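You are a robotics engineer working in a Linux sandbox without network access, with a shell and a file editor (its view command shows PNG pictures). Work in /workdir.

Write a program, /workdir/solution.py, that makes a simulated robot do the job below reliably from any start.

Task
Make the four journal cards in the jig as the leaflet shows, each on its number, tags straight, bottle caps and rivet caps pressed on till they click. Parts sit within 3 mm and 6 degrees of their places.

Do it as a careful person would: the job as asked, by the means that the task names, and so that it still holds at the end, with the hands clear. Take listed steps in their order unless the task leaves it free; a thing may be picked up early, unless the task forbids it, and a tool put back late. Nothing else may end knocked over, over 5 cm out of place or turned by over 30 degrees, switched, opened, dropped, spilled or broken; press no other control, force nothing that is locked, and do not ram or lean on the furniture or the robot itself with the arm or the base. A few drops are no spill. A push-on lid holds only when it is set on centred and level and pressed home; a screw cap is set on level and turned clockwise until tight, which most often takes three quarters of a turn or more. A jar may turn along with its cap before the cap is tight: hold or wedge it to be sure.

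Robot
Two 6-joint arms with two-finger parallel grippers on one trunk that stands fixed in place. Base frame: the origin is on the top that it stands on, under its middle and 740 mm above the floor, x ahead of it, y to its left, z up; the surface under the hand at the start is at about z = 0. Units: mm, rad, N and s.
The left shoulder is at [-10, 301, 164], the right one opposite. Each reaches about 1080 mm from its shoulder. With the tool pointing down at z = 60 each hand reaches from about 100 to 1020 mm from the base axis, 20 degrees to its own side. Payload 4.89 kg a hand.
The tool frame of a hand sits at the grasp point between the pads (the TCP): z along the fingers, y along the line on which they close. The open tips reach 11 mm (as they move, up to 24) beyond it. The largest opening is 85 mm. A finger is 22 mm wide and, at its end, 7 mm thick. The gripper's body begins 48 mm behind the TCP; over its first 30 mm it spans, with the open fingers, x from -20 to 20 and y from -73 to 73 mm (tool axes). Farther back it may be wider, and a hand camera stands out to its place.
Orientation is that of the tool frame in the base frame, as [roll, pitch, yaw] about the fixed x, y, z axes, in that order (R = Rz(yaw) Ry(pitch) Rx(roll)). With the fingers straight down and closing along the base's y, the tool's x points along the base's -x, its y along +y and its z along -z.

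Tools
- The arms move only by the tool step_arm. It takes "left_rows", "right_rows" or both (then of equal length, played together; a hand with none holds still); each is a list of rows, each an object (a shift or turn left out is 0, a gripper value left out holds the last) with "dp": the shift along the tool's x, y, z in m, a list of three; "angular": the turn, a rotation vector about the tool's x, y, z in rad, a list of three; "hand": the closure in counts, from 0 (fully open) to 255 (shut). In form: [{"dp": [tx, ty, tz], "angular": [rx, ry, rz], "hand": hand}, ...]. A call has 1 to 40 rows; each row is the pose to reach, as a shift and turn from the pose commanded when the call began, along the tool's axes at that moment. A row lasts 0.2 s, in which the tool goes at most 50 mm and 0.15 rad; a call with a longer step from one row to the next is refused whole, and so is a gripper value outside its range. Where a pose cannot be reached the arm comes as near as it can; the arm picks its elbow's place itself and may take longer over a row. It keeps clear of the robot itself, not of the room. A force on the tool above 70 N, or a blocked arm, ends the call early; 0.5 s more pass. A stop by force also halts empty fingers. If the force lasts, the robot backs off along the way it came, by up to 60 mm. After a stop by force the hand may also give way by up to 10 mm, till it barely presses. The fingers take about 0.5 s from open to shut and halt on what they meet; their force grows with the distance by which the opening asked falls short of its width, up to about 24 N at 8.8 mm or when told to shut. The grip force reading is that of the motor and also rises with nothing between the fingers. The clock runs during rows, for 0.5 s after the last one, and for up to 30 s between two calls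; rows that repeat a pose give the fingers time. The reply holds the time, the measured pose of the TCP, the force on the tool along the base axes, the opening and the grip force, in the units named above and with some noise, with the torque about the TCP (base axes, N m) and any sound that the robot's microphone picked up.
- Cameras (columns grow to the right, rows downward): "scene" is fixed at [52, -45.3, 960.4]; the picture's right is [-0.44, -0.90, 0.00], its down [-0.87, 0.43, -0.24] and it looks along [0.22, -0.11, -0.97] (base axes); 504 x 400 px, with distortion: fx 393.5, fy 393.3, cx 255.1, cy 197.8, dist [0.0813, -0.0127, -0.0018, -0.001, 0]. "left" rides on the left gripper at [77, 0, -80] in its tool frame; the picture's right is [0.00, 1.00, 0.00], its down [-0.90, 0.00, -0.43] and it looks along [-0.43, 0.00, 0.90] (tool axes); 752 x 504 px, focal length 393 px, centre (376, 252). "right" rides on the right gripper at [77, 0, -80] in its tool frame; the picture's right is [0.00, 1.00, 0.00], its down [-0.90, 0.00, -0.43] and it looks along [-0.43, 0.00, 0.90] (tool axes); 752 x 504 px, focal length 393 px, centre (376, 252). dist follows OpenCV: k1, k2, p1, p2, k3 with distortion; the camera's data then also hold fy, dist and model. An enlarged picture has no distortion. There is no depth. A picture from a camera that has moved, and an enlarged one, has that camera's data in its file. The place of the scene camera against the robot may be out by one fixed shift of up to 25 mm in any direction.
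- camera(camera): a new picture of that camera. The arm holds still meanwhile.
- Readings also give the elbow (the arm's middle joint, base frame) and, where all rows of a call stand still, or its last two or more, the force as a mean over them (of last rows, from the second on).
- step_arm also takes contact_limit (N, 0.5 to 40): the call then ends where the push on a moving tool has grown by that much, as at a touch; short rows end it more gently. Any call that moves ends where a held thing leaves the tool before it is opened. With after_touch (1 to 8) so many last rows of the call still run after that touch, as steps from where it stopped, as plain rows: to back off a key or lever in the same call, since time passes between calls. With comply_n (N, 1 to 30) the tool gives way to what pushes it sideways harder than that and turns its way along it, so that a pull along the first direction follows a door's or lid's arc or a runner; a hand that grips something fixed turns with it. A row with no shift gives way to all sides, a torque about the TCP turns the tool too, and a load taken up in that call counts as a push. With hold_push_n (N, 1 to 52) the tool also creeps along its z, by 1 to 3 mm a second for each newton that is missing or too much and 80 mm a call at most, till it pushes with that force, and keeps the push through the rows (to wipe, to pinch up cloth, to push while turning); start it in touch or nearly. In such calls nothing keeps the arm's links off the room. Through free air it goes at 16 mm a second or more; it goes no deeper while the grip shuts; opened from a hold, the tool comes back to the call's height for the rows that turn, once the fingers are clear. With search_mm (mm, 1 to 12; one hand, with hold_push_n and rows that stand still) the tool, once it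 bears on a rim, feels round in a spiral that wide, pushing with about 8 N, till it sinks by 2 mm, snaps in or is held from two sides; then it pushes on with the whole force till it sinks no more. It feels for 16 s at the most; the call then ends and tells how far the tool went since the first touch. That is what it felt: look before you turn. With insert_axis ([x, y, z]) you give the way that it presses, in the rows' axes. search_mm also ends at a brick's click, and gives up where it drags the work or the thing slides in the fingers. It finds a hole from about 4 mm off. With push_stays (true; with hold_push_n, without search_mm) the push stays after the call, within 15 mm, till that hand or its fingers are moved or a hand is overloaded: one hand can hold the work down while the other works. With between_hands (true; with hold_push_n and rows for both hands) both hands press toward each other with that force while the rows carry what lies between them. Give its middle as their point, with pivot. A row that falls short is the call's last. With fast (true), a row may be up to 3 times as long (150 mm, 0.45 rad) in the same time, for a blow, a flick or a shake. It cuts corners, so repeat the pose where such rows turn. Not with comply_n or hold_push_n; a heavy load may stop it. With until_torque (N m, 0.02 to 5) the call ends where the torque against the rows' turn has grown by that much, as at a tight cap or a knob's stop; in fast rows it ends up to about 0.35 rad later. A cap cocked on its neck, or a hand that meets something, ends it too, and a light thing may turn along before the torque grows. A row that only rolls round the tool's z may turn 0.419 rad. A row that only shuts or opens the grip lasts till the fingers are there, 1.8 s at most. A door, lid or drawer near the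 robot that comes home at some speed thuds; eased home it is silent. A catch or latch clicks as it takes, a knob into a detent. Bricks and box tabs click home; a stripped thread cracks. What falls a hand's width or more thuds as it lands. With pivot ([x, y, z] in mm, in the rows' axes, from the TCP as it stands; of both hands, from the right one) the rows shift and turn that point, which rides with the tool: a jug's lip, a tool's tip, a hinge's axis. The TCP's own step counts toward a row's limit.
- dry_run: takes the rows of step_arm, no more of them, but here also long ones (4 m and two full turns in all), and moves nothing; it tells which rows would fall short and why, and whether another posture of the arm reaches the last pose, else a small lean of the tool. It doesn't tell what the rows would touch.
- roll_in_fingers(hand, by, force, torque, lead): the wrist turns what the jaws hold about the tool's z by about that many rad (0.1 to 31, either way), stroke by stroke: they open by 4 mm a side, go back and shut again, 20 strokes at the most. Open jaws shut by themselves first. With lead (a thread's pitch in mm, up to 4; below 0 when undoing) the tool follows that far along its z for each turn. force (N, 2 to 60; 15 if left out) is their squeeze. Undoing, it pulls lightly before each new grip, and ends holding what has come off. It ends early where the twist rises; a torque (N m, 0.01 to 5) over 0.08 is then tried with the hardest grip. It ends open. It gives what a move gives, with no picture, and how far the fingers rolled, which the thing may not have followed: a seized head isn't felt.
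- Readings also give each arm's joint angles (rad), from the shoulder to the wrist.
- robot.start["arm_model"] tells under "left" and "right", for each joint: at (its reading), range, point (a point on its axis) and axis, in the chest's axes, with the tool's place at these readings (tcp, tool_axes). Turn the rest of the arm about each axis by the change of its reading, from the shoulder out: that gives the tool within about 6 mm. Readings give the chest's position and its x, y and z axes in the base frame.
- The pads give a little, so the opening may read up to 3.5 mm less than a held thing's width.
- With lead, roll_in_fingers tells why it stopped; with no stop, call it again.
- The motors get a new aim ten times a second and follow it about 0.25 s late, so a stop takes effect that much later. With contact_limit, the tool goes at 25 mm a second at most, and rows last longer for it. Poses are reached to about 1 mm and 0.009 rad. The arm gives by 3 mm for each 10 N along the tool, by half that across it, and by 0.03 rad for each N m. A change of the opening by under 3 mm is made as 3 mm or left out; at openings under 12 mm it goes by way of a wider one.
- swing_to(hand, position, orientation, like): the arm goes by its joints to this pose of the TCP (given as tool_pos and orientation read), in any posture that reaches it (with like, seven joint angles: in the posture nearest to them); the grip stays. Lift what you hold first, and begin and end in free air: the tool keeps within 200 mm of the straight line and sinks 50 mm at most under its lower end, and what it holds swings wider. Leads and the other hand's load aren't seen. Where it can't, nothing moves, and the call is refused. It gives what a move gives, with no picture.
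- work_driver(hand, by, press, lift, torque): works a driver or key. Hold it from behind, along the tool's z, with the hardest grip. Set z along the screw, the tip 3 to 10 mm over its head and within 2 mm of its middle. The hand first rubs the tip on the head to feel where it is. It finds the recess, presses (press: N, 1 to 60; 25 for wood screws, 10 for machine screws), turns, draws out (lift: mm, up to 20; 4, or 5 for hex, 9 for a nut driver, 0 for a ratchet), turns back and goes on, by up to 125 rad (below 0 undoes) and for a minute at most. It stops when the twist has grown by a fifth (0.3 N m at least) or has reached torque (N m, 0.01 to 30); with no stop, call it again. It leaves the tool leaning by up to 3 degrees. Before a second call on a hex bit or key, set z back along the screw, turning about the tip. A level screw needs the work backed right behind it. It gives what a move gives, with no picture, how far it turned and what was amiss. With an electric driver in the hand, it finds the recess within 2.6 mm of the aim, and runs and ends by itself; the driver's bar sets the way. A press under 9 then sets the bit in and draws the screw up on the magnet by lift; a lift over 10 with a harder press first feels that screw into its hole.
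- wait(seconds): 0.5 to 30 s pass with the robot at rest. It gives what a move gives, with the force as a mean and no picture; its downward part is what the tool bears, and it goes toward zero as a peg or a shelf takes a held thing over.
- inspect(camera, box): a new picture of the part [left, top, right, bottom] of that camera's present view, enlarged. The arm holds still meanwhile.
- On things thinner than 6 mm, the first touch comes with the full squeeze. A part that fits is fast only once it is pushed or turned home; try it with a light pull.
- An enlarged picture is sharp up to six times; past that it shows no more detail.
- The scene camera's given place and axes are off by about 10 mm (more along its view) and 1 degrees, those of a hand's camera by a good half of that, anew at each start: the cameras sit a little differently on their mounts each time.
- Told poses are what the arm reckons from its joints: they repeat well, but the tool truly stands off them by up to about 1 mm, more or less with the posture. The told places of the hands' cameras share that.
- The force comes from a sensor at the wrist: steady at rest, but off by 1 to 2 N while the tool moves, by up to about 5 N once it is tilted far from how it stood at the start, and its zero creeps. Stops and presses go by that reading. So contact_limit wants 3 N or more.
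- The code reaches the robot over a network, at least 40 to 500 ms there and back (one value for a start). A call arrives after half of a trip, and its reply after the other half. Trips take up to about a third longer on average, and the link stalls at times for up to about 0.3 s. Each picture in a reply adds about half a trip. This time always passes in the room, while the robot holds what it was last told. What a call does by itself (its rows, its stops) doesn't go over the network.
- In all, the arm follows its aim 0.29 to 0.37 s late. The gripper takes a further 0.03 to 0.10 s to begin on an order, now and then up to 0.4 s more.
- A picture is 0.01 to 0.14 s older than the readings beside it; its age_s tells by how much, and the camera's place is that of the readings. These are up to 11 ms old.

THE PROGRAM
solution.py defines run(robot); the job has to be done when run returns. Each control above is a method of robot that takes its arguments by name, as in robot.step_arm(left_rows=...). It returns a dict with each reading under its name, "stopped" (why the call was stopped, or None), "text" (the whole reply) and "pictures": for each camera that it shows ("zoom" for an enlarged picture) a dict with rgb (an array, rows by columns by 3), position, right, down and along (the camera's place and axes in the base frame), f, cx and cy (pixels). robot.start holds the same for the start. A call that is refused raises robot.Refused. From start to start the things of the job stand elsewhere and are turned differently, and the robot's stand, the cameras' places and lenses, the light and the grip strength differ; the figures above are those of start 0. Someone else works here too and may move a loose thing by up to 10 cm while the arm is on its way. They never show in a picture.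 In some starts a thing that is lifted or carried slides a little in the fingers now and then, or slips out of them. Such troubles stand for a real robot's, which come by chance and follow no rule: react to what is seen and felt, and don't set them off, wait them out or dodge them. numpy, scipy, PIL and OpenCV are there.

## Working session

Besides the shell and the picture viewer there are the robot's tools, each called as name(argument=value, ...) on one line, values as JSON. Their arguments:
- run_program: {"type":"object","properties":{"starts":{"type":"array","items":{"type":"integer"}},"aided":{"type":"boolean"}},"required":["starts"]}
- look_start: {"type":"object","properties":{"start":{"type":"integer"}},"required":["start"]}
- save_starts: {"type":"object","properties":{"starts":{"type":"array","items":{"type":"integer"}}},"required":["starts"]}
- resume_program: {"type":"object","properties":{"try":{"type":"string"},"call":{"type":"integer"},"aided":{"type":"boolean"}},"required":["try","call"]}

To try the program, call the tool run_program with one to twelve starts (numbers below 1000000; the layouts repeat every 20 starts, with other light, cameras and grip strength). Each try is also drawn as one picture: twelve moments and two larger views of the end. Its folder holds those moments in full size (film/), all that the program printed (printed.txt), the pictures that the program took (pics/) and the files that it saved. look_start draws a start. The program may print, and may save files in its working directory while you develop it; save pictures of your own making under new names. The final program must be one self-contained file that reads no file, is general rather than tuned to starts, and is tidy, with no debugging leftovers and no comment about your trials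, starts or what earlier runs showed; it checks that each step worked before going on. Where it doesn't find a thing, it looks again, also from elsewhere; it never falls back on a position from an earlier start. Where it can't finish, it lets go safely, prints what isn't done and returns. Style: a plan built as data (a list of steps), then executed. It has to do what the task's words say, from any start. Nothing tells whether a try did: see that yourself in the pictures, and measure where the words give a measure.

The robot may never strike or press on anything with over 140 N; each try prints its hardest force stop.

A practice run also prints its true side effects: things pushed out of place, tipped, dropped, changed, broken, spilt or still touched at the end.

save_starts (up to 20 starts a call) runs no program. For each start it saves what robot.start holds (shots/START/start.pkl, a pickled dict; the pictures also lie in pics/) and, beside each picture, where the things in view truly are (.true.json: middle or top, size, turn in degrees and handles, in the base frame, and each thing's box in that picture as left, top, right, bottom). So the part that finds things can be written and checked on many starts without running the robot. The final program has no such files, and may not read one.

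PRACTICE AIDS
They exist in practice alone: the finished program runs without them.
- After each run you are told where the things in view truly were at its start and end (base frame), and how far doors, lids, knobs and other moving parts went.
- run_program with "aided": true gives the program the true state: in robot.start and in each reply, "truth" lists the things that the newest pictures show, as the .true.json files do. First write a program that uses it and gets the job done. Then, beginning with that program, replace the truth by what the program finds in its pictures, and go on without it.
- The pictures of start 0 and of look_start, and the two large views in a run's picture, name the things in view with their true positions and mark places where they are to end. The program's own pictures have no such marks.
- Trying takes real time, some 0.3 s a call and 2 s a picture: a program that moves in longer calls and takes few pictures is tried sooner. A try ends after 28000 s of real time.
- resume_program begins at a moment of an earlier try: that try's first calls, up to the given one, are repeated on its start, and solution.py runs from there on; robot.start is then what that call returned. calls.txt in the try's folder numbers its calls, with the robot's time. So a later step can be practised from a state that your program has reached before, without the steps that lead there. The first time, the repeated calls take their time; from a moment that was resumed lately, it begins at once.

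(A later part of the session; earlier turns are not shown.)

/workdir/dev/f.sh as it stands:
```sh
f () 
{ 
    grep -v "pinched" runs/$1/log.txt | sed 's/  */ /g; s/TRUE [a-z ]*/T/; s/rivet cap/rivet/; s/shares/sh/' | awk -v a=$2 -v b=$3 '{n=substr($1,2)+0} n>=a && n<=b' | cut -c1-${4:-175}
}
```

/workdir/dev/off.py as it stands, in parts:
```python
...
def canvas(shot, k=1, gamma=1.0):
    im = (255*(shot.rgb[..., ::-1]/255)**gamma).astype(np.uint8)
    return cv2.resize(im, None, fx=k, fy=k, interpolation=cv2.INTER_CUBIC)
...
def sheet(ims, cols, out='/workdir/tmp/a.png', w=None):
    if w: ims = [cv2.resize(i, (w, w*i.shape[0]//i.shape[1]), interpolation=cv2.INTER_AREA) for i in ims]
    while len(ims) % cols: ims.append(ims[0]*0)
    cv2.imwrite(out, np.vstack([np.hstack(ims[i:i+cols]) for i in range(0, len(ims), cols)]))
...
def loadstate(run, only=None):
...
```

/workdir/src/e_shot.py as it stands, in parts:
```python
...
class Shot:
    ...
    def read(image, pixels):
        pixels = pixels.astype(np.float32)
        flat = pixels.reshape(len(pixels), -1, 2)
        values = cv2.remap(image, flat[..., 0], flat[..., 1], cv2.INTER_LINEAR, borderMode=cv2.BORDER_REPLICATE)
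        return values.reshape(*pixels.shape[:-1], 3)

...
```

run_program(starts=[2,3,4,6,7,10,12,13,15,16,18,19], aided=true)

```text
start 2: the program ran to its end; ended at 1777 s after 814 calls; force stops 0; side effects: none; picture: runs/034_start2/film.png
truly, at the start (base frame, mm): number eight card middle [356.0, 151.0, 23.0], turned -91.0 degrees; yellow daisy middle [316.0, -337.0, 19.0], turned -90.0 degrees; wish tag middle [424.0, 139.0, 19.0], turned -91.0 degrees; number five card middle [270.0, 152.0, 23.0], turned -91.0 degrees; white daisy middle [452.0, -337.0, 19.0], turned -90.0 degrees; wish tag middle [423.0, 49.0, 19.0], turned -91.0 degrees; number three card middle [355.0, 39.0, 23.0], turned -91.0 degrees; orange daisy middle [248.0, -337.0, 19.0], turned -90.0 degrees; wish tag middle [474.0, 139.0, 19.0], turned -91.0 degrees; number nine card middle [269.0, 40.0, 23.0], turned -91.0 degrees; pink daisy middle [384.0, -337.0, 19.0], turned -90.0 degrees; wish tag middle [473.0, 49.0, 19.0], turned -91.0 degrees; navy bottle cap middle [248.0, -403.0, 19.0], turned -90.0 degrees; navy bottle cap middle [316.0, -403.0, 19.0], turned -90.0 degrees; brass rivet cap middle [472.0, -248.0, 5.0], turned 79.0 degrees; navy bottle cap middle [384.0, -403.0, 19.0], turned -90.0 degrees
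truly, at the end (base frame, mm): number eight card middle [381.0, -104.0, 26.0], turned -90.0 degrees; yellow daisy middle [381.0, -84.0, 25.0], turned -90.0 degrees; wish tag middle [274.0, -128.0, 25.0], turned -90.0 degrees; number five card middle [381.0, -214.0, 26.0], turned -90.0 degrees; white daisy middle [381.0, -195.0, 25.0], turned -90.0 degrees; wish tag middle [366.0, -126.0, 25.0], turned -90.0 degrees; number three card middle [289.0, -105.0, 26.0], turned -90.0 degrees; orange daisy middle [289.0, -85.0, 25.0], turned 150.0 degrees; wish tag middle [274.0, -238.0, 25.0], turned -89.0 degrees; number nine card middle [289.0, -214.0, 26.0], turned -90.0 degrees; pink daisy middle [288.0, -194.0, 25.0], turned -90.0 degrees; wish tag middle [367.0, -237.0, 25.0], turned -90.0 degrees; navy bottle cap middle [289.0, -85.0, 30.0], turned -89.0 degrees; brass rivet cap middle [366.0, -225.0, 31.0], turned -52.0 degrees; navy bottle cap middle [381.0, -194.0, 30.0], turned -90.0 degrees; brass rivet cap middle [366.0, -115.0, 31.0], turned -15.0 degrees
All four cards are made.
troubles 12 real 1939

start 3: the program ran to its end; ended at 1237 s after 630 calls; force stops 0; side effects: none; picture: runs/034_start3/film.png
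truly, at the start (base frame, mm): number eight card middle [279.0, 137.0, 23.0], turned -87.0 degrees; yellow daisy middle [316.0, -337.0, 19.0], turned -90.0 degrees; wish tag middle [347.0, 129.0, 19.0], turned -87.0 degrees; number five card middle [193.0, 133.0, 23.0], turned -87.0 degrees; white daisy middle [452.0, -337.0, 19.0], turned -90.0 degrees; wish tag middle [351.0, 39.0, 19.0], turned -87.0 degrees; number three card middle [284.0, 25.0, 23.0], turned -87.0 degrees; orange daisy middle [248.0, -337.0, 19.0], turned -90.0 degrees; wish tag middle [397.0, 131.0, 19.0], turned -87.0 degrees; number nine card middle [198.0, 21.0, 23.0], turned -87.0 degrees; pink daisy middle [384.0, -337.0, 19.0], turned -90.0 degrees; wish tag middle [401.0, 41.0, 19.0], turned -87.0 degrees; navy bottle cap middle [248.0, -403.0, 19.0], turned -90.0 degrees; brass rivet cap middle [493.0, -183.0, 5.0], turned 70.0 degrees; navy bottle cap middle [316.0, -403.0, 19.0], turned -90.0 degrees; brass rivet cap middle [490.0, -282.0, 5.0], turned -145.0 degrees
truly, at the end (base frame, mm): number eight card middle [382.0, -105.0, 26.0], turned -90.0 degrees; yellow daisy middle [382.0, -85.0, 25.0], turned -90.0 degrees; wish tag middle [274.0, -127.0, 25.0], turned -91.0 degrees; number five card middle [382.0, -215.0, 26.0], turned -90.0 degrees; white daisy middle [382.0, -195.0, 25.0], turned -92.0 degrees; wish tag middle [367.0, -128.0, 25.0], turned -90.0 degrees; number three card middle [289.0, -104.0, 26.0], turned -90.0 degrees; orange daisy middle [290.0, -84.0, 25.0], turned -1.0 degrees; wish tag middle [274.0, -237.0, 25.0], turned -90.0 degrees; number nine card middle [289.0, -214.0, 26.0], turned -90.0 degrees; pink daisy middle [289.0, -193.0, 25.0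], turned -91.0 degrees; wish tag middle [366.0, -238.0, 25.0], turned -91.0 degrees; navy bottle cap middle [289.0, -84.0, 30.0], turned -89.0 degrees; brass rivet cap middle [367.0, -116.0, 31.0], turned -13.0 degrees; navy bottle cap middle [382.0, -195.0, 30.0], turned -89.0 degrees; brass rivet cap middle [367.0, -226.0, 31.0], turned 126.0 degrees
All four cards are made.
troubles 8 real 1506

start 4: the program ran to its end; ended at 1226 s after 700 calls; force stops 0; side effects: none; picture: runs/034_start4/film.png
truly, at the start (base frame, mm): number eight card middle [289.0, 141.0, 23.0], turned -85.0 degrees; yellow daisy middle [281.0, -353.0, 19.0], turned -94.0 degrees; wish tag middle [358.0, 136.0, 19.0], turned -85.0 degrees; number five card middle [204.0, 134.0, 23.0], turned -85.0 degrees; white daisy middle [416.0, -362.0, 19.0], turned -94.0 degrees; wish tag middle [366.0, 46.0, 19.0], turned -85.0 degrees; number three card middle [299.0, 30.0, 23.0], turned -85.0 degrees; orange daisy middle [213.0, -348.0, 19.0], turned -94.0 degrees; wish tag middle [408.0, 140.0, 19.0], turned -85.0 degrees; number nine card middle [214.0, 22.0, 23.0], turned -85.0 degrees; pink daisy middle [348.0, -357.0, 19.0], turned -94.0 degrees; wish tag middle [416.0, 51.0, 19.0], turned -85.0 degrees; navy bottle cap middle [208.0, -414.0, 19.0], turned -94.0 degrees; brass rivet cap middle [528.0, -446.0, 5.0], turned 47.0 degrees; navy bottle cap middle [276.0, -419.0, 19.0], turned -94.0 degrees; brass rivet cap middle [457.0, -121.0, 5.0], turned -88.0 degrees
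truly, at the end (base frame, mm): number eight card middle [381.0, -104.0, 26.0], turned -90.0 degrees; yellow daisy middle [382.0, -84.0, 25.0], turned -89.0 degrees; wish tag middle [274.0, -127.0, 25.0], turned -90.0 degrees; number five card middle [381.0, -215.0, 26.0], turned -90.0 degrees; white daisy middle [381.0, -195.0, 25.0], turned -91.0 degrees; wish tag middle [366.0, -127.0, 25.0], turned -91.0 degrees; number three card middle [290.0, -104.0, 26.0], turned -90.0 degrees; orange daisy middle [289.0, -84.0, 25.0], turned -30.0 degrees; wish tag middle [274.0, -237.0, 25.0], turned -90.0 degrees; number nine card middle [289.0, -214.0, 26.0], turned -90.0 degrees; pink daisy middle [289.0, -195.0, 25.0], turned -90.0 degrees; wish tag middle [367.0, -237.0, 25.0], turned -88.0 degrees; navy bottle cap middle [289.0, -194.0, 30.0], turned -90.0 degrees; brass rivet cap middle [274.0, -225.0, 31.0], turned -51.0 degrees; navy bottle cap middle [290.0, -84.0, 30.0], turned -89.0 degrees; brass rivet cap middle [366.0, -115.0, 31.0], turned -171.0 degrees
All four cards are made.
troubles 13 real 1505

start 6: the program ran to its end; ended at 1213 s after 613 calls; force stops 0; side effects: none; picture: runs/034_start6/film.png
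truly, at the start (base frame, mm): number eight card middle [222.0, 143.0, 23.0], turned -90.0 degrees; yellow daisy middle [241.0, -340.0, 19.0], turned -86.0 degrees; wish tag middle [290.0, 133.0, 19.0], turned -90.0 degrees; number five card middle [136.0, 143.0, 23.0], turned -90.0 degrees; white daisy middle [377.0, -330.0, 19.0], turned -86.0 degrees; wish tag middle [290.0, 43.0, 19.0], turned -90.0 degrees; number three card middle [223.0, 31.0, 23.0], turned -90.0 degrees; orange daisy middle [173.0, -345.0, 19.0], turned -86.0 degrees; wish tag middle [340.0, 133.0, 19.0], turned -90.0 degrees; number nine card middle [137.0, 31.0, 23.0], turned -90.0 degrees; pink daisy middle [309.0, -335.0, 19.0], turned -86.0 degrees; wish tag middle [340.0, 43.0, 19.0], turned -90.0 degrees; navy bottle cap middle [178.0, -411.0, 19.0], turned -86.0 degrees; brass rivet cap middle [206.0, -250.0, 5.0], turned -172.0 degrees; navy bottle cap middle [246.0, -406.0, 19.0], turned -86.0 degrees; brass rivet cap middle [473.0, -190.0, 5.0], turned -113.0 degrees
truly, at the end (base frame, mm): number eight card middle [382.0, -105.0, 26.0], turned -90.0 degrees; yellow daisy middle [382.0, -85.0, 25.0], turned -90.0 degrees; wish tag middle [274.0, -128.0, 25.0], turned -89.0 degrees; number five card middle [381.0, -215.0, 26.0], turned -90.0 degrees; white daisy middle [381.0, -195.0, 25.0], turned -89.0 degrees; wish tag middle [366.0, -238.0, 25.0], turned -90.0 degrees; number three card middle [289.0, -105.0, 26.0], turned -90.0 degrees; orange daisy middle [288.0, -85.0, 25.0], turned -90.0 degrees; wish tag middle [275.0, -238.0, 25.0], turned -88.0 degrees; number nine card middle [289.0, -215.0, 26.0], turned -90.0 degrees; pink daisy middle [290.0, -195.0, 25.0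], turned -90.0 degrees; wish tag middle [367.0, -128.0, 25.0], turned -88.0 degrees; navy bottle cap middle [289.0, -195.0, 30.0], turned 16.0 degrees; brass rivet cap middle [366.0, -226.0, 31.0], turned 103.0 degrees; navy bottle cap middle [289.0, -85.0, 30.0], turned -92.0 degrees; brass rivet cap middle [367.0, -116.0, 31.0], turned -127.0 degrees
All four cards are made.
troubles 12 real 1400

start 7: the program ran to its end; ended at 1012 s after 557 calls; force stops 0; side effects: none; picture: runs/034_start7/film.png
truly, at the start (base frame, mm): number eight card middle [347.0, 150.0, 23.0], turned -94.0 degrees; yellow daisy middle [325.0, -324.0, 19.0], turned -92.0 degrees; wish tag middle [415.0, 135.0, 19.0], turned -94.0 degrees; number five card middle [262.0, 156.0, 23.0], turned -94.0 degrees; white daisy middle [461.0, -329.0, 19.0], turned -92.0 degrees; wish tag middle [409.0, 45.0, 19.0], turned -94.0 degrees; number three card middle [340.0, 38.0, 23.0], turned -94.0 degrees; orange daisy middle [257.0, -322.0, 19.0], turned -92.0 degrees; wish tag middle [464.0, 131.0, 19.0], turned -94.0 degrees; number nine card middle [254.0, 44.0, 23.0], turned -94.0 degrees; pink daisy middle [393.0, -327.0, 19.0], turned -92.0 degrees; wish tag middle [458.0, 41.0, 19.0], turned -94.0 degrees; navy bottle cap middle [255.0, -388.0, 19.0], turned -92.0 degrees; brass rivet cap middle [163.0, -195.0, 5.0], turned -20.0 degrees; navy bottle cap middle [323.0, -390.0, 19.0], turned -92.0 degrees; brass rivet cap middle [445.0, -525.0, 5.0], turned 75.0 degrees
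truly, at the end (base frame, mm): number eight card middle [381.0, -105.0, 26.0], turned -90.0 degrees; yellow daisy middle [381.0, -84.0, 25.0], turned -90.0 degrees; wish tag middle [274.0, -128.0, 25.0], turned -92.0 degrees; number five card middle [382.0, -215.0, 26.0], turned -90.0 degrees; white daisy middle [382.0, -195.0, 25.0], turned -90.0 degrees; wish tag middle [366.0, -127.0, 25.0], turned -90.0 degrees; number three card middle [289.0, -104.0, 26.0], turned -90.0 degrees; orange daisy middle [289.0, -84.0, 25.0], turned -91.0 degrees; wish tag middle [275.0, -238.0, 25.0], turned -90.0 degrees; number nine card middle [290.0, -215.0, 26.0], turned -90.0 degrees; pink daisy middle [290.0, -195.0, 25.0], turned -90.0 degrees; wish tag middle [367.0, -238.0, 25.0], turned -89.0 degrees; navy bottle cap middle [289.0, -84.0, 30.0], turned -92.0 degrees; brass rivet cap middle [366.0, -116.0, 31.0], turned 52.0 degrees; navy bottle cap middle [382.0, -195.0, 30.0], turned -89.0 degrees; brass rivet cap middle [275.0, -226.0, 31.0], turned -15.0 degrees
All four cards are made.
troubles 4 real 1188

start 10: the program ran to its end; ended at 2110 s after 874 calls; force stops 0; side effects: none; picture: runs/034_start10/film.png
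truly, at the start (base frame, mm): number eight card middle [337.0, -139.0, 23.0], turned -91.0 degrees; yellow daisy middle [316.0, -637.0, 19.0], turned -90.0 degrees; wish tag middle [405.0, -152.0, 19.0], turned -91.0 degrees; number five card middle [251.0, -138.0, 23.0], turned -91.0 degrees; white daisy middle [452.0, -637.0, 19.0], turned -90.0 degrees; wish tag middle [403.0, -242.0, 19.0], turned -91.0 degrees; number three card middle [334.0, -251.0, 23.0], turned -91.0 degrees; orange daisy middle [248.0, -637.0, 19.0], turned -90.0 degrees; wish tag middle [455.0, -153.0, 19.0], turned -91.0 degrees; number nine card middle [249.0, -250.0, 23.0], turned -91.0 degrees; pink daisy middle [384.0, -637.0, 19.0], turned -90.0 degrees; wish tag middle [453.0, -243.0, 19.0], turned -91.0 degrees; navy bottle cap middle [248.0, -703.0, 19.0], turned -90.0 degrees; brass rivet cap middle [495.0, -532.0, 5.0], turned 148.0 degrees; navy bottle cap middle [316.0, -703.0, 19.0], turned -90.0 degrees; brass rivet cap middle [423.0, -769.0, 14.0], turned 41.0 degrees
truly, at the end (base frame, mm): number eight card middle [382.0, -404.0, 26.0], turned -90.0 degrees; yellow daisy middle [381.0, -385.0, 25.0], turned -90.0 degrees; wish tag middle [275.0, -428.0, 25.0], turned -90.0 degrees; number five card middle [382.0, -514.0, 26.0], turned -90.0 degrees; white daisy middle [381.0, -494.0, 25.0], turned -90.0 degrees; wish tag middle [367.0, -428.0, 25.0], turned -90.0 degrees; number three card middle [290.0, -405.0, 26.0], turned -90.0 degrees; orange daisy middle [290.0, -385.0, 25.0], turned -89.0 degrees; wish tag middle [275.0, -537.0, 25.0], turned -90.0 degrees; number nine card middle [289.0, -514.0, 26.0], turned -90.0 degrees; pink daisy middle [289.0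, -494.0, 25.0], turned -90.0 degrees; wish tag middle [367.0, -537.0, 25.0], turned -90.0 degrees; navy bottle cap middle [290.0, -385.0, 30.0], turned -174.0 degrees; brass rivet cap middle [367.0, -415.0, 31.0], turned 55.0 degrees; navy bottle cap middle [382.0, -494.0, 30.0], turned -89.0 degrees; brass rivet cap middle [367.0, -525.0, 31.0], turned -52.0 degrees
All four cards are made.
troubles 17 real 2258

start 12: the program ran to its end; ended at 1568 s after 711 calls; force stops 0; side effects: none; picture: runs/034_start12/film.png
truly, at the start (base frame, mm): number eight card middle [371.0, 137.0, 23.0], turned -90.0 degrees; yellow daisy middle [296.0, -358.0, 19.0], turned -87.0 degrees; wish tag middle [439.0, 126.0, 19.0], turned -90.0 degrees; number five card middle [285.0, 137.0, 23.0], turned -90.0 degrees; white daisy middle [432.0, -351.0, 19.0], turned -87.0 degrees; wish tag middle [439.0, 36.0, 19.0], turned -90.0 degrees; number three card middle [371.0, 25.0, 23.0], turned -90.0 degrees; orange daisy middle [228.0, -361.0, 19.0], turned -87.0 degrees; wish tag middle [489.0, 126.0, 19.0], turned -90.0 degrees; number nine card middle [285.0, 25.0, 23.0], turned -90.0 degrees; pink daisy middle [364.0, -354.0, 19.0], turned -87.0 degrees; wish tag middle [489.0, 36.0, 19.0], turned -90.0 degrees; navy bottle cap middle [231.0, -427.0, 19.0], turned -87.0 degrees; navy bottle cap middle [299.0, -424.0, 19.0], turned -87.0 degrees; brass rivet cap middle [593.0, -434.0, 5.0], turned 72.0 degrees; navy bottle cap middle [367.0, -420.0, 19.0], turned -87.0 degrees
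truly, at the end (base frame, mm): number eight card middle [382.0, -104.0, 26.0], turned -90.0 degrees; yellow daisy middle [382.0, -84.0, 25.0], turned -31.0 degrees; wish tag middle [366.0, -237.0, 25.0], turned -89.0 degrees; number five card middle [381.0, -215.0, 26.0], turned -90.0 degrees; white daisy middle [380.0, -195.0, 25.0], turned -90.0 degrees; wish tag middle [367.0, -127.0, 25.0], turned -90.0 degrees; number three card middle [289.0, -104.0, 26.0], turned -90.0 degrees; orange daisy middle [289.0, -84.0, 25.0], turned -60.0 degrees; wish tag middle [274.0, -127.0, 25.0], turned -92.0 degrees; number nine card middle [289.0, -214.0, 26.0], turned -90.0 degrees; pink daisy middle [289.0, -194.0, 25.0], turned -90.0 degrees; wish tag middle [472.0, 14.0, 18.0], turned -89.0 degrees; navy bottle cap middle [289.0, -194.0, 30.0], turned -89.0 degrees; brass rivet cap middle [367.0, -115.0, 31.0], turned -95.0 degrees; navy bottle cap middle [289.0, -84.0, 30.0], turned -88.0 degrees; brass rivet cap middle [274.0, -115.0, 31.0], turned 143.0 degrees
Not done: tag on card 9 (the tag cannot be found).
Not done: rivet cap on card 9 (the tag under it is missing).
troubles 20 real 1959

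start 13: the program ran to its end; ended at 2132 s after 876 calls; force stops 0; side effects: none; picture: runs/034_start13/film.png
truly, at the start (base frame, mm): number eight card middle [343.0, -154.0, 23.0], turned -96.0 degrees; yellow daisy middle [276.0, -631.0, 19.0], turned -89.0 degrees; wish tag middle [410.0, -172.0, 19.0], turned -96.0 degrees; number five card middle [257.0, -145.0, 23.0], turned -96.0 degrees; white daisy middle [412.0, -627.0, 19.0], turned -89.0 degrees; wish tag middle [400.0, -261.0, 19.0], turned -96.0 degrees; number three card middle [332.0, -265.0, 23.0], turned -96.0 degrees; orange daisy middle [209.0, -632.0, 19.0], turned -89.0 degrees; wish tag middle [459.0, -177.0, 19.0], turned -96.0 degrees; number nine card middle [246.0, -256.0, 23.0], turned -96.0 degrees; pink daisy middle [344.0, -629.0, 19.0], turned -89.0 degrees; wish tag middle [450.0, -266.0, 19.0], turned -96.0 degrees; navy bottle cap middle [210.0, -698.0, 19.0], turned -89.0 degrees; brass rivet cap middle [411.0, -801.0, 5.0], turned -41.0 degrees; navy bottle cap middle [278.0, -697.0, 19.0], turned -89.0 degrees; brass rivet cap middle [318.0, -747.0, 14.0], turned 31.0 degrees
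truly, at the end (base frame, mm): number eight card middle [382.0, -405.0, 26.0], turned -90.0 degrees; yellow daisy middle [382.0, -385.0, 25.0], turned -90.0 degrees; wish tag middle [275.0, -428.0, 25.0], turned -90.0 degrees; number five card middle [381.0, -514.0, 26.0], turned -90.0 degrees; white daisy middle [381.0, -494.0, 25.0], turned -90.0 degrees; wish tag middle [367.0, -428.0, 25.0], turned -89.0 degrees; number three card middle [290.0, -405.0, 26.0], turned -90.0 degrees; orange daisy middle [290.0, -385.0, 25.0], turned -30.0 degrees; wish tag middle [274.0, -538.0, 25.0], turned -90.0 degrees; number nine card middle [289.0, -515.0, 26.0], turned -90.0 degrees; pink daisy middle [290.0, -495.0, 25.0], turned -90.0 degrees; wish tag middle [367.0, -538.0, 25.0], turned -90.0 degrees; navy bottle cap middle [289.0, -495.0, 30.0], turned -87.0 degrees; brass rivet cap middle [366.0, -525.0, 31.0], turned -127.0 degrees; navy bottle cap middle [290.0, -385.0, 30.0], turned -116.0 degrees; brass rivet cap middle [367.0, -416.0, 31.0], turned -55.0 degrees
Not done: rivet cap on card 9 (the fingers met something on their way to the rivet cap).
troubles 22 real 2407

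start 15: the program ran to its end; ended at 1933 s after 811 calls; force stops 0; side effects: none; picture: runs/034_start15/film.png
truly, at the start (base frame, mm): number eight card middle [350.0, 156.0, 23.0], turned -91.0 degrees; yellow daisy middle [301.0, -323.0, 19.0], turned -92.0 degrees; wish tag middle [418.0, 144.0, 19.0], turned -91.0 degrees; number five card middle [264.0, 157.0, 23.0], turned -91.0 degrees; white daisy middle [437.0, -329.0, 19.0], turned -92.0 degrees; wish tag middle [416.0, 54.0, 19.0], turned -91.0 degrees; number three card middle [348.0, 44.0, 23.0], turned -91.0 degrees; orange daisy middle [233.0, -321.0, 19.0], turned -92.0 degrees; wish tag middle [468.0, 143.0, 19.0], turned -91.0 degrees; number nine card middle [262.0, 45.0, 23.0], turned -91.0 degrees; pink daisy middle [369.0, -326.0, 19.0], turned -92.0 degrees; wish tag middle [466.0, 53.0, 19.0], turned -91.0 degrees; navy bottle cap middle [231.0, -387.0, 19.0], turned -92.0 degrees; brass rivet cap middle [612.0, -435.0, 5.0], turned 159.0 degrees; navy bottle cap middle [299.0, -389.0, 19.0], turned -92.0 degrees; brass rivet cap middle [226.0, -210.0, 5.0], turned 42.0 degrees
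truly, at the end (base frame, mm): number eight card middle [382.0, -105.0, 26.0], turned -90.0 degrees; yellow daisy middle [381.0, -85.0, 25.0], turned -89.0 degrees; wish tag middle [366.0, -238.0, 25.0], turned -90.0 degrees; number five card middle [381.0, -214.0, 26.0], turned -90.0 degrees; white daisy middle [380.0, -194.0, 25.0], turned -90.0 degrees; wish tag middle [367.0, -128.0, 25.0], turned -89.0 degrees; number three card middle [289.0, -104.0, 26.0], turned -90.0 degrees; orange daisy middle [290.0, -84.0, 25.0], turned -60.0 degrees; wish tag middle [274.0, -126.0, 25.0], turned -91.0 degrees; number nine card middle [289.0, -214.0, 26.0], turned -90.0 degrees; pink daisy middle [289.0, -194.0, 25.0], turned -90.0 degrees; wish tag middle [375.0, -159.0, 21.0], turned -138.0 degrees; navy bottle cap middle [289.0, -194.0, 30.0], turned -91.0 degrees; brass rivet cap middle [612.0, -435.0, 5.0], turned 159.0 degrees; navy bottle cap middle [289.0, -84.0, 30.0], turned -90.0 degrees; brass rivet cap middle [367.0, -116.0, 31.0], turned -49.0 degrees
Not done: tag on card 9 (neither hand can get at the tag).
Not done: rivet cap on card 9 (the tag under it is missing).
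troubles 49 real 2537

start 16: the program ran to its end; ended at 2114 s after 934 calls; force stops 0; side effects: none; picture: runs/034_start16/film.png
truly, at the start (base frame, mm): number eight card middle [355.0, 161.0, 23.0], turned -93.0 degrees; yellow daisy middle [280.0, -354.0, 19.0], turned -81.0 degrees; wish tag middle [422.0, 146.0, 19.0], turned -93.0 degrees; number five card middle [269.0, 165.0, 23.0], turned -93.0 degrees; white daisy middle [415.0, -333.0, 19.0], turned -81.0 degrees; wish tag middle [417.0, 56.0, 19.0], turned -93.0 degrees; number three card middle [349.0, 49.0, 23.0], turned -93.0 degrees; orange daisy middle [213.0, -364.0, 19.0], turned -81.0 degrees; wish tag middle [472.0, 144.0, 19.0], turned -93.0 degrees; number nine card middle [263.0, 54.0, 23.0], turned -93.0 degrees; pink daisy middle [347.0, -343.0, 19.0], turned -81.0 degrees; wish tag middle [467.0, 54.0, 19.0], turned -93.0 degrees; navy bottle cap middle [223.0, -429.0, 19.0], turned -81.0 degrees; brass rivet cap middle [169.0, -149.0, 5.0], turned -61.0 degrees; navy bottle cap middle [290.0, -419.0, 19.0], turned -81.0 degrees; brass rivet cap middle [492.0, -325.0, 5.0], turned 111.0 degrees
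truly, at the end (base frame, mm): number eight card middle [382.0, -104.0, 26.0], turned -90.0 degrees; yellow daisy middle [382.0, -85.0, 25.0], turned -90.0 degrees; wish tag middle [366.0, -237.0, 25.0], turned -91.0 degrees; number five card middle [381.0, -214.0, 26.0], turned -90.0 degrees; white daisy middle [382.0, -194.0, 25.0], turned -91.0 degrees; wish tag middle [274.0, -237.0, 25.0], turned -91.0 degrees; number three card middle [289.0, -105.0, 26.0], turned -90.0 degrees; orange daisy middle [289.0, -84.0, 25.0], turned -59.0 degrees; wish tag middle [274.0, -128.0, 25.0], turned -90.0 degrees; number nine card middle [290.0, -214.0, 26.0], turned -90.0 degrees; pink daisy middle [289.0, -194.0, 25.0], turned -92.0 degrees; wish tag middle [367.0, -127.0, 25.0], turned -88.0 degrees; navy bottle cap middle [290.0, -194.0, 30.0], turned -91.0 degrees; brass rivet cap middle [274.0, -116.0, 31.0], turned -154.0 degrees; navy bottle cap middle [289.0, -85.0, 30.0], turned -92.0 degrees; brass rivet cap middle [492.0, -325.0, 5.0], turned 111.0 degrees
Not done: rivet cap on card 9 (the tag under it is missing).
troubles 34 real 2228

start 18: the program ran to its end; ended at 1103 s after 612 calls; force stops 0; side effects: none; picture: runs/034_start18/film.png
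truly, at the start (base frame, mm): number eight card middle [368.0, 151.0, 23.0], turned -92.0 degrees; yellow daisy middle [316.0, -337.0, 19.0], turned -90.0 degrees; wish tag middle [436.0, 137.0, 19.0], turned -92.0 degrees; number five card middle [282.0, 153.0, 23.0], turned -92.0 degrees; white daisy middle [452.0, -337.0, 19.0], turned -90.0 degrees; wish tag middle [433.0, 47.0, 19.0], turned -92.0 degrees; number three card middle [364.0, 39.0, 23.0], turned -92.0 degrees; orange daisy middle [248.0, -337.0, 19.0], turned -90.0 degrees; wish tag middle [486.0, 136.0, 19.0], turned -92.0 degrees; number nine card middle [278.0, 41.0, 23.0], turned -92.0 degrees; pink daisy middle [384.0, -337.0, 19.0], turned -90.0 degrees; wish tag middle [483.0, 46.0, 19.0], turned -92.0 degrees; navy bottle cap middle [248.0, -403.0, 19.0], turned -90.0 degrees; brass rivet cap middle [285.0, -454.0, 14.0], turned 28.0 degrees; navy bottle cap middle [316.0, -403.0, 19.0], turned -90.0 degrees; brass rivet cap middle [454.0, -507.0, 5.0], turned 173.0 degrees
truly, at the end (base frame, mm): number eight card middle [381.0, -104.0, 26.0], turned -90.0 degrees; yellow daisy middle [381.0, -84.0, 25.0], turned -90.0 degrees; wish tag middle [274.0, -128.0, 25.0], turned -90.0 degrees; number five card middle [381.0, -214.0, 26.0], turned -90.0 degrees; white daisy middle [382.0, -194.0, 25.0], turned -91.0 degrees; wish tag middle [365.0, -127.0, 25.0], turned -90.0 degrees; number three card middle [289.0, -105.0, 26.0], turned -90.0 degrees; orange daisy middle [290.0, -85.0, 25.0], turned -91.0 degrees; wish tag middle [274.0, -238.0, 25.0], turned -89.0 degrees; number nine card middle [289.0, -215.0, 26.0], turned -90.0 degrees; pink daisy middle [289.0, -195.0, 25.0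], turned -89.0 degrees; wish tag middle [366.0, -237.0, 25.0], turned -89.0 degrees; navy bottle cap middle [289.0, -85.0, 30.0], turned -91.0 degrees; brass rivet cap middle [274.0, -116.0, 31.0], turned -65.0 degrees; navy bottle cap middle [381.0, -194.0, 30.0], turned -92.0 degrees; brass rivet cap middle [274.0, -226.0, 31.0], turned -51.0 degrees
All four cards are made.
troubles 0 real 1164

start 19: the program ran to its end; ended at 1597 s after 790 calls; force stops 0; side effects: none; picture: runs/034_start19/film.png
truly, at the start (base frame, mm): number eight card middle [338.0, 146.0, 23.0], turned -93.0 degrees; yellow daisy middle [322.0, -346.0, 19.0], turned -91.0 degrees; wish tag middle [406.0, 132.0, 19.0], turned -93.0 degrees; number five card middle [252.0, 150.0, 23.0], turned -93.0 degrees; white daisy middle [458.0, -348.0, 19.0], turned -91.0 degrees; wish tag middle [402.0, 42.0, 19.0], turned -93.0 degrees; number three card middle [333.0, 35.0, 23.0], turned -93.0 degrees; orange daisy middle [254.0, -345.0, 19.0], turned -91.0 degrees; wish tag middle [456.0, 130.0, 19.0], turned -93.0 degrees; number nine card middle [247.0, 38.0, 23.0], turned -93.0 degrees; pink daisy middle [390.0, -347.0, 19.0], turned -91.0 degrees; wish tag middle [452.0, 40.0, 19.0], turned -93.0 degrees; navy bottle cap middle [253.0, -411.0, 19.0], turned -91.0 degrees; brass rivet cap middle [147.0, -124.0, 5.0], turned -132.0 degrees; navy bottle cap middle [321.0, -412.0, 19.0], turned -91.0 degrees; brass rivet cap middle [478.0, -476.0, 14.0], turned -137.0 degrees
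truly, at the end (base frame, mm): number eight card middle [381.0, -104.0, 26.0], turned -90.0 degrees; yellow daisy middle [381.0, -84.0, 25.0], turned -89.0 degrees; wish tag middle [275.0, -127.0, 25.0], turned -91.0 degrees; number five card middle [381.0, -214.0, 26.0], turned -90.0 degrees; white daisy middle [382.0, -193.0, 25.0], turned -91.0 degrees; wish tag middle [367.0, -127.0, 25.0], turned -90.0 degrees; number three card middle [290.0, -104.0, 26.0], turned -90.0 degrees; orange daisy middle [290.0, -84.0, 25.0], turned -90.0 degrees; wish tag middle [274.0, -238.0, 25.0], turned -92.0 degrees; number nine card middle [289.0, -214.0, 26.0], turned -90.0 degrees; pink daisy middle [289.0, -195.0, 25.0], turned -90.0 degrees; wish tag middle [366.0, -237.0, 25.0], turned -90.0 degrees; navy bottle cap middle [290.0, -84.0, 30.0], turned -75.0 degrees; brass rivet cap middle [366.0, -116.0, 31.0], turned 139.0 degrees; navy bottle cap middle [381.0, -194.0, 30.0], turned -89.0 degrees; brass rivet cap middle [275.0, -115.0, 31.0], turned -82.0 degrees
Not done: bottle cap on card 9 (the bottle cap cannot be found).
troubles 31 real 1832
```

```bash
cd /workdir && cat > dev/sum.py <<'EOF'
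import sys,glob,re
for r in sorted(glob.glob(f'/workdir/runs/{sys.argv[1]}_*')):
    L=open(r+'/log.txt').read().split('\n'); print(r.split('/')[-1])
    steps=[]; cur=None
    for l in L:
        m=re.match(r'\[(\d+) (\d+)s\] (.*)',l)
        if not m: continue
        n,t,x=int(m[1]),int(m[2]),m[3].strip()
        if x.startswith('== FAILED'): cur and cur['ev'].append('**'+x[3:70]); continue
        if x.startswith('==') and not (x.startswith('== card') and 'review' in x and cur and not cur['name'].endswith('review') and 'rivet cap on card 9' not in cur['name']):
            cur=dict(name=x[3:],n=n,ev=[]); steps.append(cur)
        elif cur:
            cur['end']=n
            e=None
            if 'INJECTED' in x: e='INJ'
            elif 'LANDED' in x: e=re.sub(r'.*?(\[.*?\]) yaw (\S+) tilt (\S+).*',r'\1t\3',x).replace('.0','').replace(' ','')
            elif 'TROUBLE' in x: e={'Dropped':'drop'}.get(x.split()[2], re.sub(r'the |rivet cap|bottle cap|daisy \w+|tag|card \d| on | their | way | to ','',x[18:].split('|')[0]).strip()[:22])
            elif 'dragged' in x: e='drag'
            elif 'landing' in x: e='relay'
            elif 'search failed' in x: e='nosearch'
            elif 'STOP' in x and 'left the' not in x: e=x[:40]
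            if e and (not cur['ev'] or cur['ev'][-1]!=e): cur['ev'].append(e)
    for s in steps:
        if s['ev']: print(f"  {s['n']}-{s.get('end')} {s['name']}:", '; '.join(s['ev'])[:int(sys.argv[2]) if len(sys.argv)>2 else 230])
EOF
python dev/sum.py 034
```

```text
034_start10
  119-163 card 9: pocket 9 cannot be mad; relay
  306-359 bottle cap on card 3: INJ; drop; [302,-385,32]t16
  416-591 tag on card 5: INJ; drop; [340,-523,14]t180; drag; is not where it was
  661-697 rivet cap on card 5: is not where it was; nosearch
  728-836 rivet cap on card 9: right arm has no free; INJ; drop; relay; is not where it was
034_start12
  98-127 card 3: INJ; drop; [289,-105,26]t0
  145-190 daisy on card 8: INJ; drop; [398,-143,26]t4
  358-409 tag on card 5: INJ; drop; [472,14,18]t90; nosearch
  435-491 tag on card 9: nosearch; cannot be found; **FAILED tag on card 9 the tag cannot be found
  518-590 rivet cap on card 5: INJ; drop; [367,-115,31]t0; fingers did not close ; is not where it was
  624-None rivet cap on card 9: **FAILED rivet cap on card 9 the tag under it is missing
  652-711 tag on card 9 review: nosearch; cannot be found; **FAILED tag on card 9 the tag cannot be found
034_start13
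  119-165 card 9: pocket 9 cannot be mad; relay
  187-222 daisy on card 5: INJ; drop; [381,-494,25]t0
  322-372 bottle cap on card 3: did not settle in its 
  579-600 rivet cap on card 9: INJ; drop
  601-838 card 9 review: drag; fingers met somethingt; **FAILED rivet cap on card 9 the fingers met something on their way t
034_start15
  308-355 bottle cap on card 9: did not settle in its 
  377-430 tag on card 5: INJ; [375,-160,21]t24; drop; nosearch
  430-467 tag on card 3: INJ; drop; [366,51,15]t167
  467-558 tag on card 9: neither hand can get a; **FAILED tag on card 9 neither hand can get at the tag
  624-698 rivet cap on card 3: drag; relay
  699-None rivet cap on card 9: **FAILED rivet cap on card 9 the tag under it is missing
  727-811 tag on card 9 review: neither hand can get a; **FAILED tag on card 9 neither hand can get at the tag
034_start16
  102-162 card 3: INJ; drop; [288,-128,29]t4; pocket 3 cannot be mad; relay
  378-425 tag on card 8: INJ; drop; [338,-149,14]t180; neither hand can get a
  476-556 tag on card 9: neither hand can get a; **FAILED tag on card 9 neither hand can get at the tag
  587-633 rivet cap on card 5: INJ; drop
  665-None rivet cap on card 9: **FAILED rivet cap on card 9 the tag under it is missing
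  693-934 tag on card 9 review: drag; relay
034_start18
034_start19
  98-131 card 3: drop
  177-204 daisy on card 5: INJ; drop; [381,-194,25]t0
  319-384 bottle cap on card 9: INJ; drop; nosearch; cannot be found; **FAILED bottle cap on card 9 the bottle cap cannot be found
  424-455 tag on card 3: INJ; drop; [275,-127,25]t0
  502-639 rivet cap on card 5: relay; INJ; drop; relay; drop; relay
  671-752 rivet cap on card 9: is not where it was; INJ; drop
034_start2
  163-201 daisy on card 5: INJ; drop
  201-245 daisy on card 3: INJ; drop; [291,-301,8]t161
  492-565 rivet cap on card 5: relay; fingers did not close ; is not where it was
  566-638 rivet cap on card 3: relay
  639-775 rivet cap on card 9: drag; is not where it was; fingers met somethingt
034_start3
  96-155 card 3: INJ; drop; [291,-148,30]t0; relay
  214-252 daisy on card 3: INJ; drop; [225,-229,2]t180
  499-562 rivet cap on card 3: relay
034_start4
  81-115 card 5: INJ; drop; [275,63,28]t14; [299,29,23]t0
  206-254 daisy on card 3: INJ; drop; [302,-137,25]t3
  444-488 tag on card 9: INJ; drop; [380,3,11]t0
  552-607 rivet cap on card 3: relay; is not where it was
  608-663 rivet cap on card 9: relay
034_start6
  288-331 bottle cap on card 9: drop
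  352-389 tag on card 5: INJ; drop; [367,-238,25]t0
  423-480 rivet cap on card 8: INJ; drop; [333,-161,19]t90; drag
034_start7
  172-202 daisy on card 3: INJ; drop; [289,-84,25]t0
  474-517 rivet cap on card 9: relay
```

```bash
cd /workdir && . dev/f.sh; f 034_start10 119 140 200; echo; f 034_start13 119 132 200; echo;  f 034_start19 319 345 200; echo; f 034_start13 579 660 200
```

```text
[119 272s] seated True [ 0.16 0.17 -0. ] yaw -0.2 tilt 0.0 share 0.95 shot 40 T[290.0, -404.0, 26.0] yaw -90.0 tilt 0
[119 272s] == card 9 
[119 272s] choose left cost 9.9 lean 12 cam down yaw 89 depth -3.5 direct [ 248.86 -249.19 17. ] cpu 1.5
[123 279s] locate True card 9 [ 247.91 -248.47 17. ] yaw -91.2 tilt 0.0 was [ 248.86 -249.19 17. ] sh [0.86, 0.86, 0.85] 3 shots [41, 42] T[249.0, -250.0, 23.0] yaw -91.0 tilt 0
[125 284s] feel 4 False settled [-0.01 -0.27 -0.81] 1 end [-0.28 -0.22 -0.54] z 34.5 F [-0.5 1. 1. ]
[131 294s] base pocket 9 [ 288.58 -512.71 12. ] yaw -90.0 tilt 0.0 moved [-1.05 1.4 -0. ] share 0.0 shots [43, 44]
[131 294s] !! TROUBLE Trouble the pocket 9 cannot be made out | gap 56.0 at [ 288.7 -487.7 81.8]
[131 294s] landing [ 334.85 -250.78 17. ] yaw -91.1 tilt 0.0
[134 311s] feel 4.5 True settled [ 0.2 -0.19 -0.3 ] 1 end [ 0.6 -0.09 6. ] z 34.6 F [-0.4 0.5 2. ]
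[140 326s] locate True card 9 [ 335.56 -251.22 17. ] yaw -91.3 tilt 0.0 was [ 335.44 -250.87 17. ] sh [0.96, 0.96, 0.96] 3 shots [45, 46] T[336.0, -252.0, 23.0] yaw -91.0 tilt 0
[140 326s] choose right cost 5.0 lean 6 cam down yaw -91 depth -3.5 direct [ 335.56 -251.22 17. ] cpu 0.4

[119 255s] seated True [ 0.25 -0.03 -0. ] yaw -0.2 tilt 0.0 share 0.99 shot 40 T[289.0, -405.0, 26.0] yaw -90.0 tilt 0
[119 255s] == card 9 
[119 255s] choose left cost 9.9 lean 12 cam down yaw 84 depth -3.5 direct [ 246.83 -255.9 17. ] cpu 1.4
[123 261s] locate True card 9 [ 245.28 -255.68 17. ] yaw -95.8 tilt 0.0 was [ 246.83 -255.9 17. ] sh [0.86, 0.86, 0.86] 3 shots [41, 42] T[246.0, -256.0, 23.0] yaw -96.0 tilt 0
[125 266s] feel 4 False settled [-0.13 -0.36 -0.61] 1 end [ 0.2 -0.32 -0.04] z 35.0 F [0.9 0.2 0.9]
[131 275s] base pocket 9 [ 288.26 -513.51 12. ] yaw -89.8 tilt 0.0 moved [-1.26 0.7 -0. ] share 0.0 shots [43, 44]
[131 275s] !! TROUBLE Trouble the pocket 9 cannot be made out | gap 56.0 at [ 289.4 -487.6 82.2]
[131 275s] landing [ 332. -264.79 17. ] yaw 84.1 tilt 0.0

[319 544s] == bottle cap on card 9 
[319 544s] choose left cost 4.2 lean 6 cam down yaw 88 depth -1.8 direct [ 457.33 -412.95 15. ] cpu 0.2
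[323 550s] locate True bottle cap [ 457.89 -412.93 15. ] yaw -92.0 tilt 0.0 was [ 457.33 -412.95 15. ] sh [0.84, 0.82, 0.82] 7 shots [90, 91] T[381.0, -194.0, 30.0] yaw -89.0 tilt 0
[325 554s] feel 4 False settled [-0.41 0.11 -0.95] 1 end [-0.07 0.36 -0.71] z 37.1 F [-1.2 -0.5 0.4]
[329 558s] INJECTED drop of bottle cap at [418.4, -372.9, 92.5] 
[329 558s] !! TROUBLE Dropped the bottle cap is not in the fingers | gap 25.2 at [ 418.4 -372.9 92.5]
[329 558s] !! TROUBLE Dropped the bottle cap is not in the fingers | gap 25.2 at [ 418.4 -372.9 92.5]
[329 558s] !! TROUBLE Dropped the bottle cap is not in the fingers | gap 25.2 at [ 418.4 -372.9 92.5]
[329 558s] !! TROUBLE Dropped the bottle cap is not in the fingers | gap 25.2 at [ 418.4 -372.9 92.5]

[579 1098s] == rivet on card 9 
[585 1116s] locate True rivet [ 315.74 -802.39 -0. ] yaw -0.1 tilt 0.0 was [ 316.46 -802.26 4. ] sh [0.89, 0.89, 0.53] 52 shots [148, 149] T[366.0, -525.0, 31.0] yaw -127.0 tilt 0
[585 1116s] choose right cost 7.1 lean 12 cam down yaw 90 depth -0.0 grounded direct [ 315.74 -802.39 -0. ] cpu 2.0
[589 1124s] locate True rivet [ 315.56 -802.13 -0. ] yaw -0.1 tilt 0.0 was [ 315.74 -802.39 -0. ] sh [0.91, 0.91, 0.7] 52 shots [150, 151] T[366.0, -525.0, 31.0] yaw -127.0 tilt 0
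[595 1137s] feel 4 True settled [-0.19 -0.53 0.64] 5 end [-0.08 -0.52 3.65] z 25.7 F [-0.4 -0.2 1.2]
[600 1142s] INJECTED drop of rivet at [281.5, -561.8, 112.2] 
[600 1142s] !! TROUBLE Dropped the rivet is not in the fingers | gap 4.5 at [ 281.5 -561.8 112.2]
[600 1142s] !! TROUBLE Dropped the rivet is not in the fingers | gap 4.5 at [ 281.5 -561.8 112.2]
[600 1142s] !! TROUBLE Dropped the rivet is not in the fingers | gap 4.5 at [ 281.5 -561.8 112.2]
[600 1142s] !! TROUBLE Dropped the rivet is not in the fingers | gap 4.5 at [ 281.5 -561.8 112.2]
[601 1150s] == card 9 review
[605 1163s] locate True card 9 [ 289.88 -514.47 20. ] yaw -90.1 tilt 0.0 was [ 289.31 -514.4 20. ] sh [0.96, 0.96, 0.96] 3 shots [152, 153] T[289.0, -515.0, 26.0] yaw -90.0 tilt 0
[605 1163s] seated True [ 0.28 0.65 -0. ] yaw -0.1 tilt 0.0 share 0.96 shot 153 T[289.0, -515.0, 26.0] yaw -90.0 tilt 0
[611 1180s] locate False rivet [ 278.14 -525.7 26. ] yaw -0.5 tilt 0.0 was [ 278.14 -525.7 26. ] sh [0.68, 0.67, 0.65] 898 shots [155, 156] T[366.0, -525.0, 31.0] yaw -127.0 tilt 0
[617 1225s] locate False rivet [ 277.84 -525.89 26. ] yaw -0.2 tilt 0.0 was [ 277.84 -525.89 26. ] sh [0.69, 0.69, 0.67] 900 shots [158, 159] T[366.0, -525.0, 31.0] yaw -127.0 tilt 0
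[621 1264s] locate True rivet [ 292.43 -596.92 6.5 ] yaw 150.8 tilt 90.0 was [ 288.82 -596.64 0. ] sh [0.96, 0.96, 0.96] 52 shots [160, 161] T[366.0, -525.0, 31.0] yaw -127.0 tilt 0
[621 1264s] search found rivet [ 292.43 -596.92 6.5 ] yaw 150.8 tilt 90.0 T[366.0, -525.0, 31.0] yaw -127.0 tilt 0 shot 161
[621 1264s] choose right cost 1.8 lean 6 cam down yaw -15 depth 6.0 HAUL [19.32 5.18 0. ] [ 292.43 -596.92 6.5 ] cpu 16.0
[625 1292s] locate True rivet [ 292.69 -596.99 6.5 ] yaw 147.3 tilt 90.0 was [ 292.43 -596.92 6.5 ] sh [0.95, 0.95, 0.95] 52 shots [162, 163] T[366.0, -525.0, 31.0] yaw -127.0 tilt 0
[630 1302s] feel 4 True settled [-0.32 -0.27 -0.43] 4 end [-0.02 -0.87 15.87] z 37.4 F [-0.6 0. 0.7]
[634 1310s] dragged [19.32 5.18 0. ] to [ 311.39 -591.59 6.5 ]
[638 1319s] locate True rivet [ 295.52 -593.42 6.5 ] yaw 137.0 tilt 90.0 was [ 311.39 -591.59 6.5 ] sh [0.96, 0.96, 0.68] 52 shots [164, 165] T[366.0, -525.0, 31.0] yaw -127.0 tilt 0
[638 1319s] choose right cost 1.1 lean 8 cam down yaw -5 depth 6.3 HAUL [-20. 0. 0.] [ 295.52 -593.42 6.5 ] cpu 15.0
[642 1344s] locate True rivet [ 295.78 -593.39 6.5 ] yaw 144.6 tilt 90.0 was [ 295.52 -593.42 6.5 ] sh [0.96, 0.96, 0.96] 52 shots [166, 167] T[366.0, -525.0, 31.0] yaw -127.0 tilt 0
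[644 1351s] feel 4 True settled [-0.22 -0.19 -0.32] 1 end [ 0.28 -0.99 15.48] z 37.1 F [-0.2 0. 0.7]
[648 1359s] dragged [-20. 0. 0.] to [ 275.38 -592.99 6.5 ]
[652 1368s] locate True rivet [ 281.19 -585.37 10. ] yaw -41.3 tilt 180.0 was [ 275.38 -592.99 6.5 ] sh [0.97, 0.97, 0.63] 52 shots [168, 169] T[366.0, -525.0, 31.0] yaw -127.0 tilt 0
[652 1368s] choose right cost 7.4 lean 23 cam up yaw 99 depth -0.1 HAUL [19.32 -5.18 0. ] [ 281.19 -585.37 10. ] cpu 17.4
[656 1394s] locate True rivet [ 281.05 -585.26 10. ] yaw -41.3 tilt 180.0 was [ 281.19 -585.37 10. ] sh [0.88, 0.84, 0.71] 52 shots [170, 171] T[366.0, -525.0, 31.0] yaw -127.0 tilt 0
[658 1400s] feel 4 True settled [ 0.28 0.11 -0.07] 1 end [-0.12 -0.39 4.33] z 35.8 F [-1. 0.4 0. ]
```

```bash
cd /workdir && . dev/f.sh; f 034_start13 660 720 170 | grep -v feel | head -24; python - <<'EOF'
exec(open('/workdir/dev/off.py').read())
ims=[]
for run,ks in (('034_start10',[43,44]),('034_start19',[92,93,94]),('034_start13',[162,168,172])):
    st,h,sh=loadstate(run,ks)
    ims+=[canvas(sh[k]) for k in ks]
sheet(ims,4,w=480)
EOF
```

```text
[662 1408s] dragged [19.32 -5.18 0. ] to [ 301.15 -590.76 10. ]
[666 1419s] locate True rivet [ 280.27 -584.14 10.9 ] yaw -41.3 tilt 180.0 was [ 301.15 -590.76 10. ] sh [0.99, 0.96, 0.85] 403 shots [172, 173] T[366.0, -525.0, 31.0] ya
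[666 1419s] choose right cost 8.5 lean 21 cam down yaw -136 depth 0.8 HAUL [-19.32 -5.18 0. ] [ 280.27 -584.14 10.9 ] cpu 17.7
[670 1458s] locate True rivet [ 279.85 -584.23 10. ] yaw -41.3 tilt 180.0 was [ 280.27 -584.14 10.9 ] sh [0.98, 0.98, 0.8] 52 shots [174, 175] T[366.0, -525.0, 31.0] yaw 
[679 1476s] dragged [-19.32 -5.18 0. ] to [ 260.95 -588.93 10. ]
[683 1486s] locate True rivet [ 278.26 -583.94 3.29] yaw -170.1 tilt 13.8 was [ 260.95 -588.93 10. ] sh [0.96, 0.87, 0.85] 364 shots [176, 177] T[366.0, -525.0, 31.0] yaw
[683 1486s] choose right cost 14.5 lean 24 cam up yaw 75 depth -0.3 grounded RELAY 0>0 [ 278.26 -583.94 3.29] cpu 14.0
[687 1515s] locate True rivet [ 279.95 -584.5 10. ] yaw -41.3 tilt 180.0 was [ 278.26 -583.94 3.29] sh [0.94, 0.94, 0.66] 52 shots [178, 179] T[366.0, -525.0, 31.0] yaw -
[687 1515s] choose right cost 14.0 lean 25 cam down yaw -112 depth 0.9 HAUL [19.32 -5.18 0. ] [ 279.95 -584.5 10. ] cpu 16.6
[691 1542s] locate True rivet [ 279.89 -584.3 10. ] yaw -41.3 tilt 180.0 was [ 279.95 -584.5 10. ] sh [0.95, 0.95, 0.75] 52 shots [180, 181] T[366.0, -525.0, 31.0] yaw -1
[701 1561s] dragged [19.32 -5.18 0. ] to [ 298.79 -590.3 10. ]
[705 1572s] locate True rivet [ 288.3 -586.4 10. ] yaw -41.3 tilt 180.0 was [ 298.79 -590.3 10. ] sh [0.96, 0.96, 0.64] 52 shots [182, 183] T[366.0, -525.0, 31.0] yaw -12
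[705 1572s] choose right cost 13.5 lean 22 cam up yaw 96 depth -0.2 HAUL [-19.32 -5.18 0. ] [ 288.3 -586.4 10. ] cpu 17.4
[709 1597s] locate True rivet [ 288.11 -586.36 10. ] yaw -41.3 tilt 180.0 was [ 288.3 -586.4 10. ] sh [0.92, 0.74, 0.7] 52 shots [184, 185] T[366.0, -525.0, 31.0] yaw -12
[719 1616s] dragged [-19.32 -5.18 0. ] to [ 268.21 -591.86 10. ]
```

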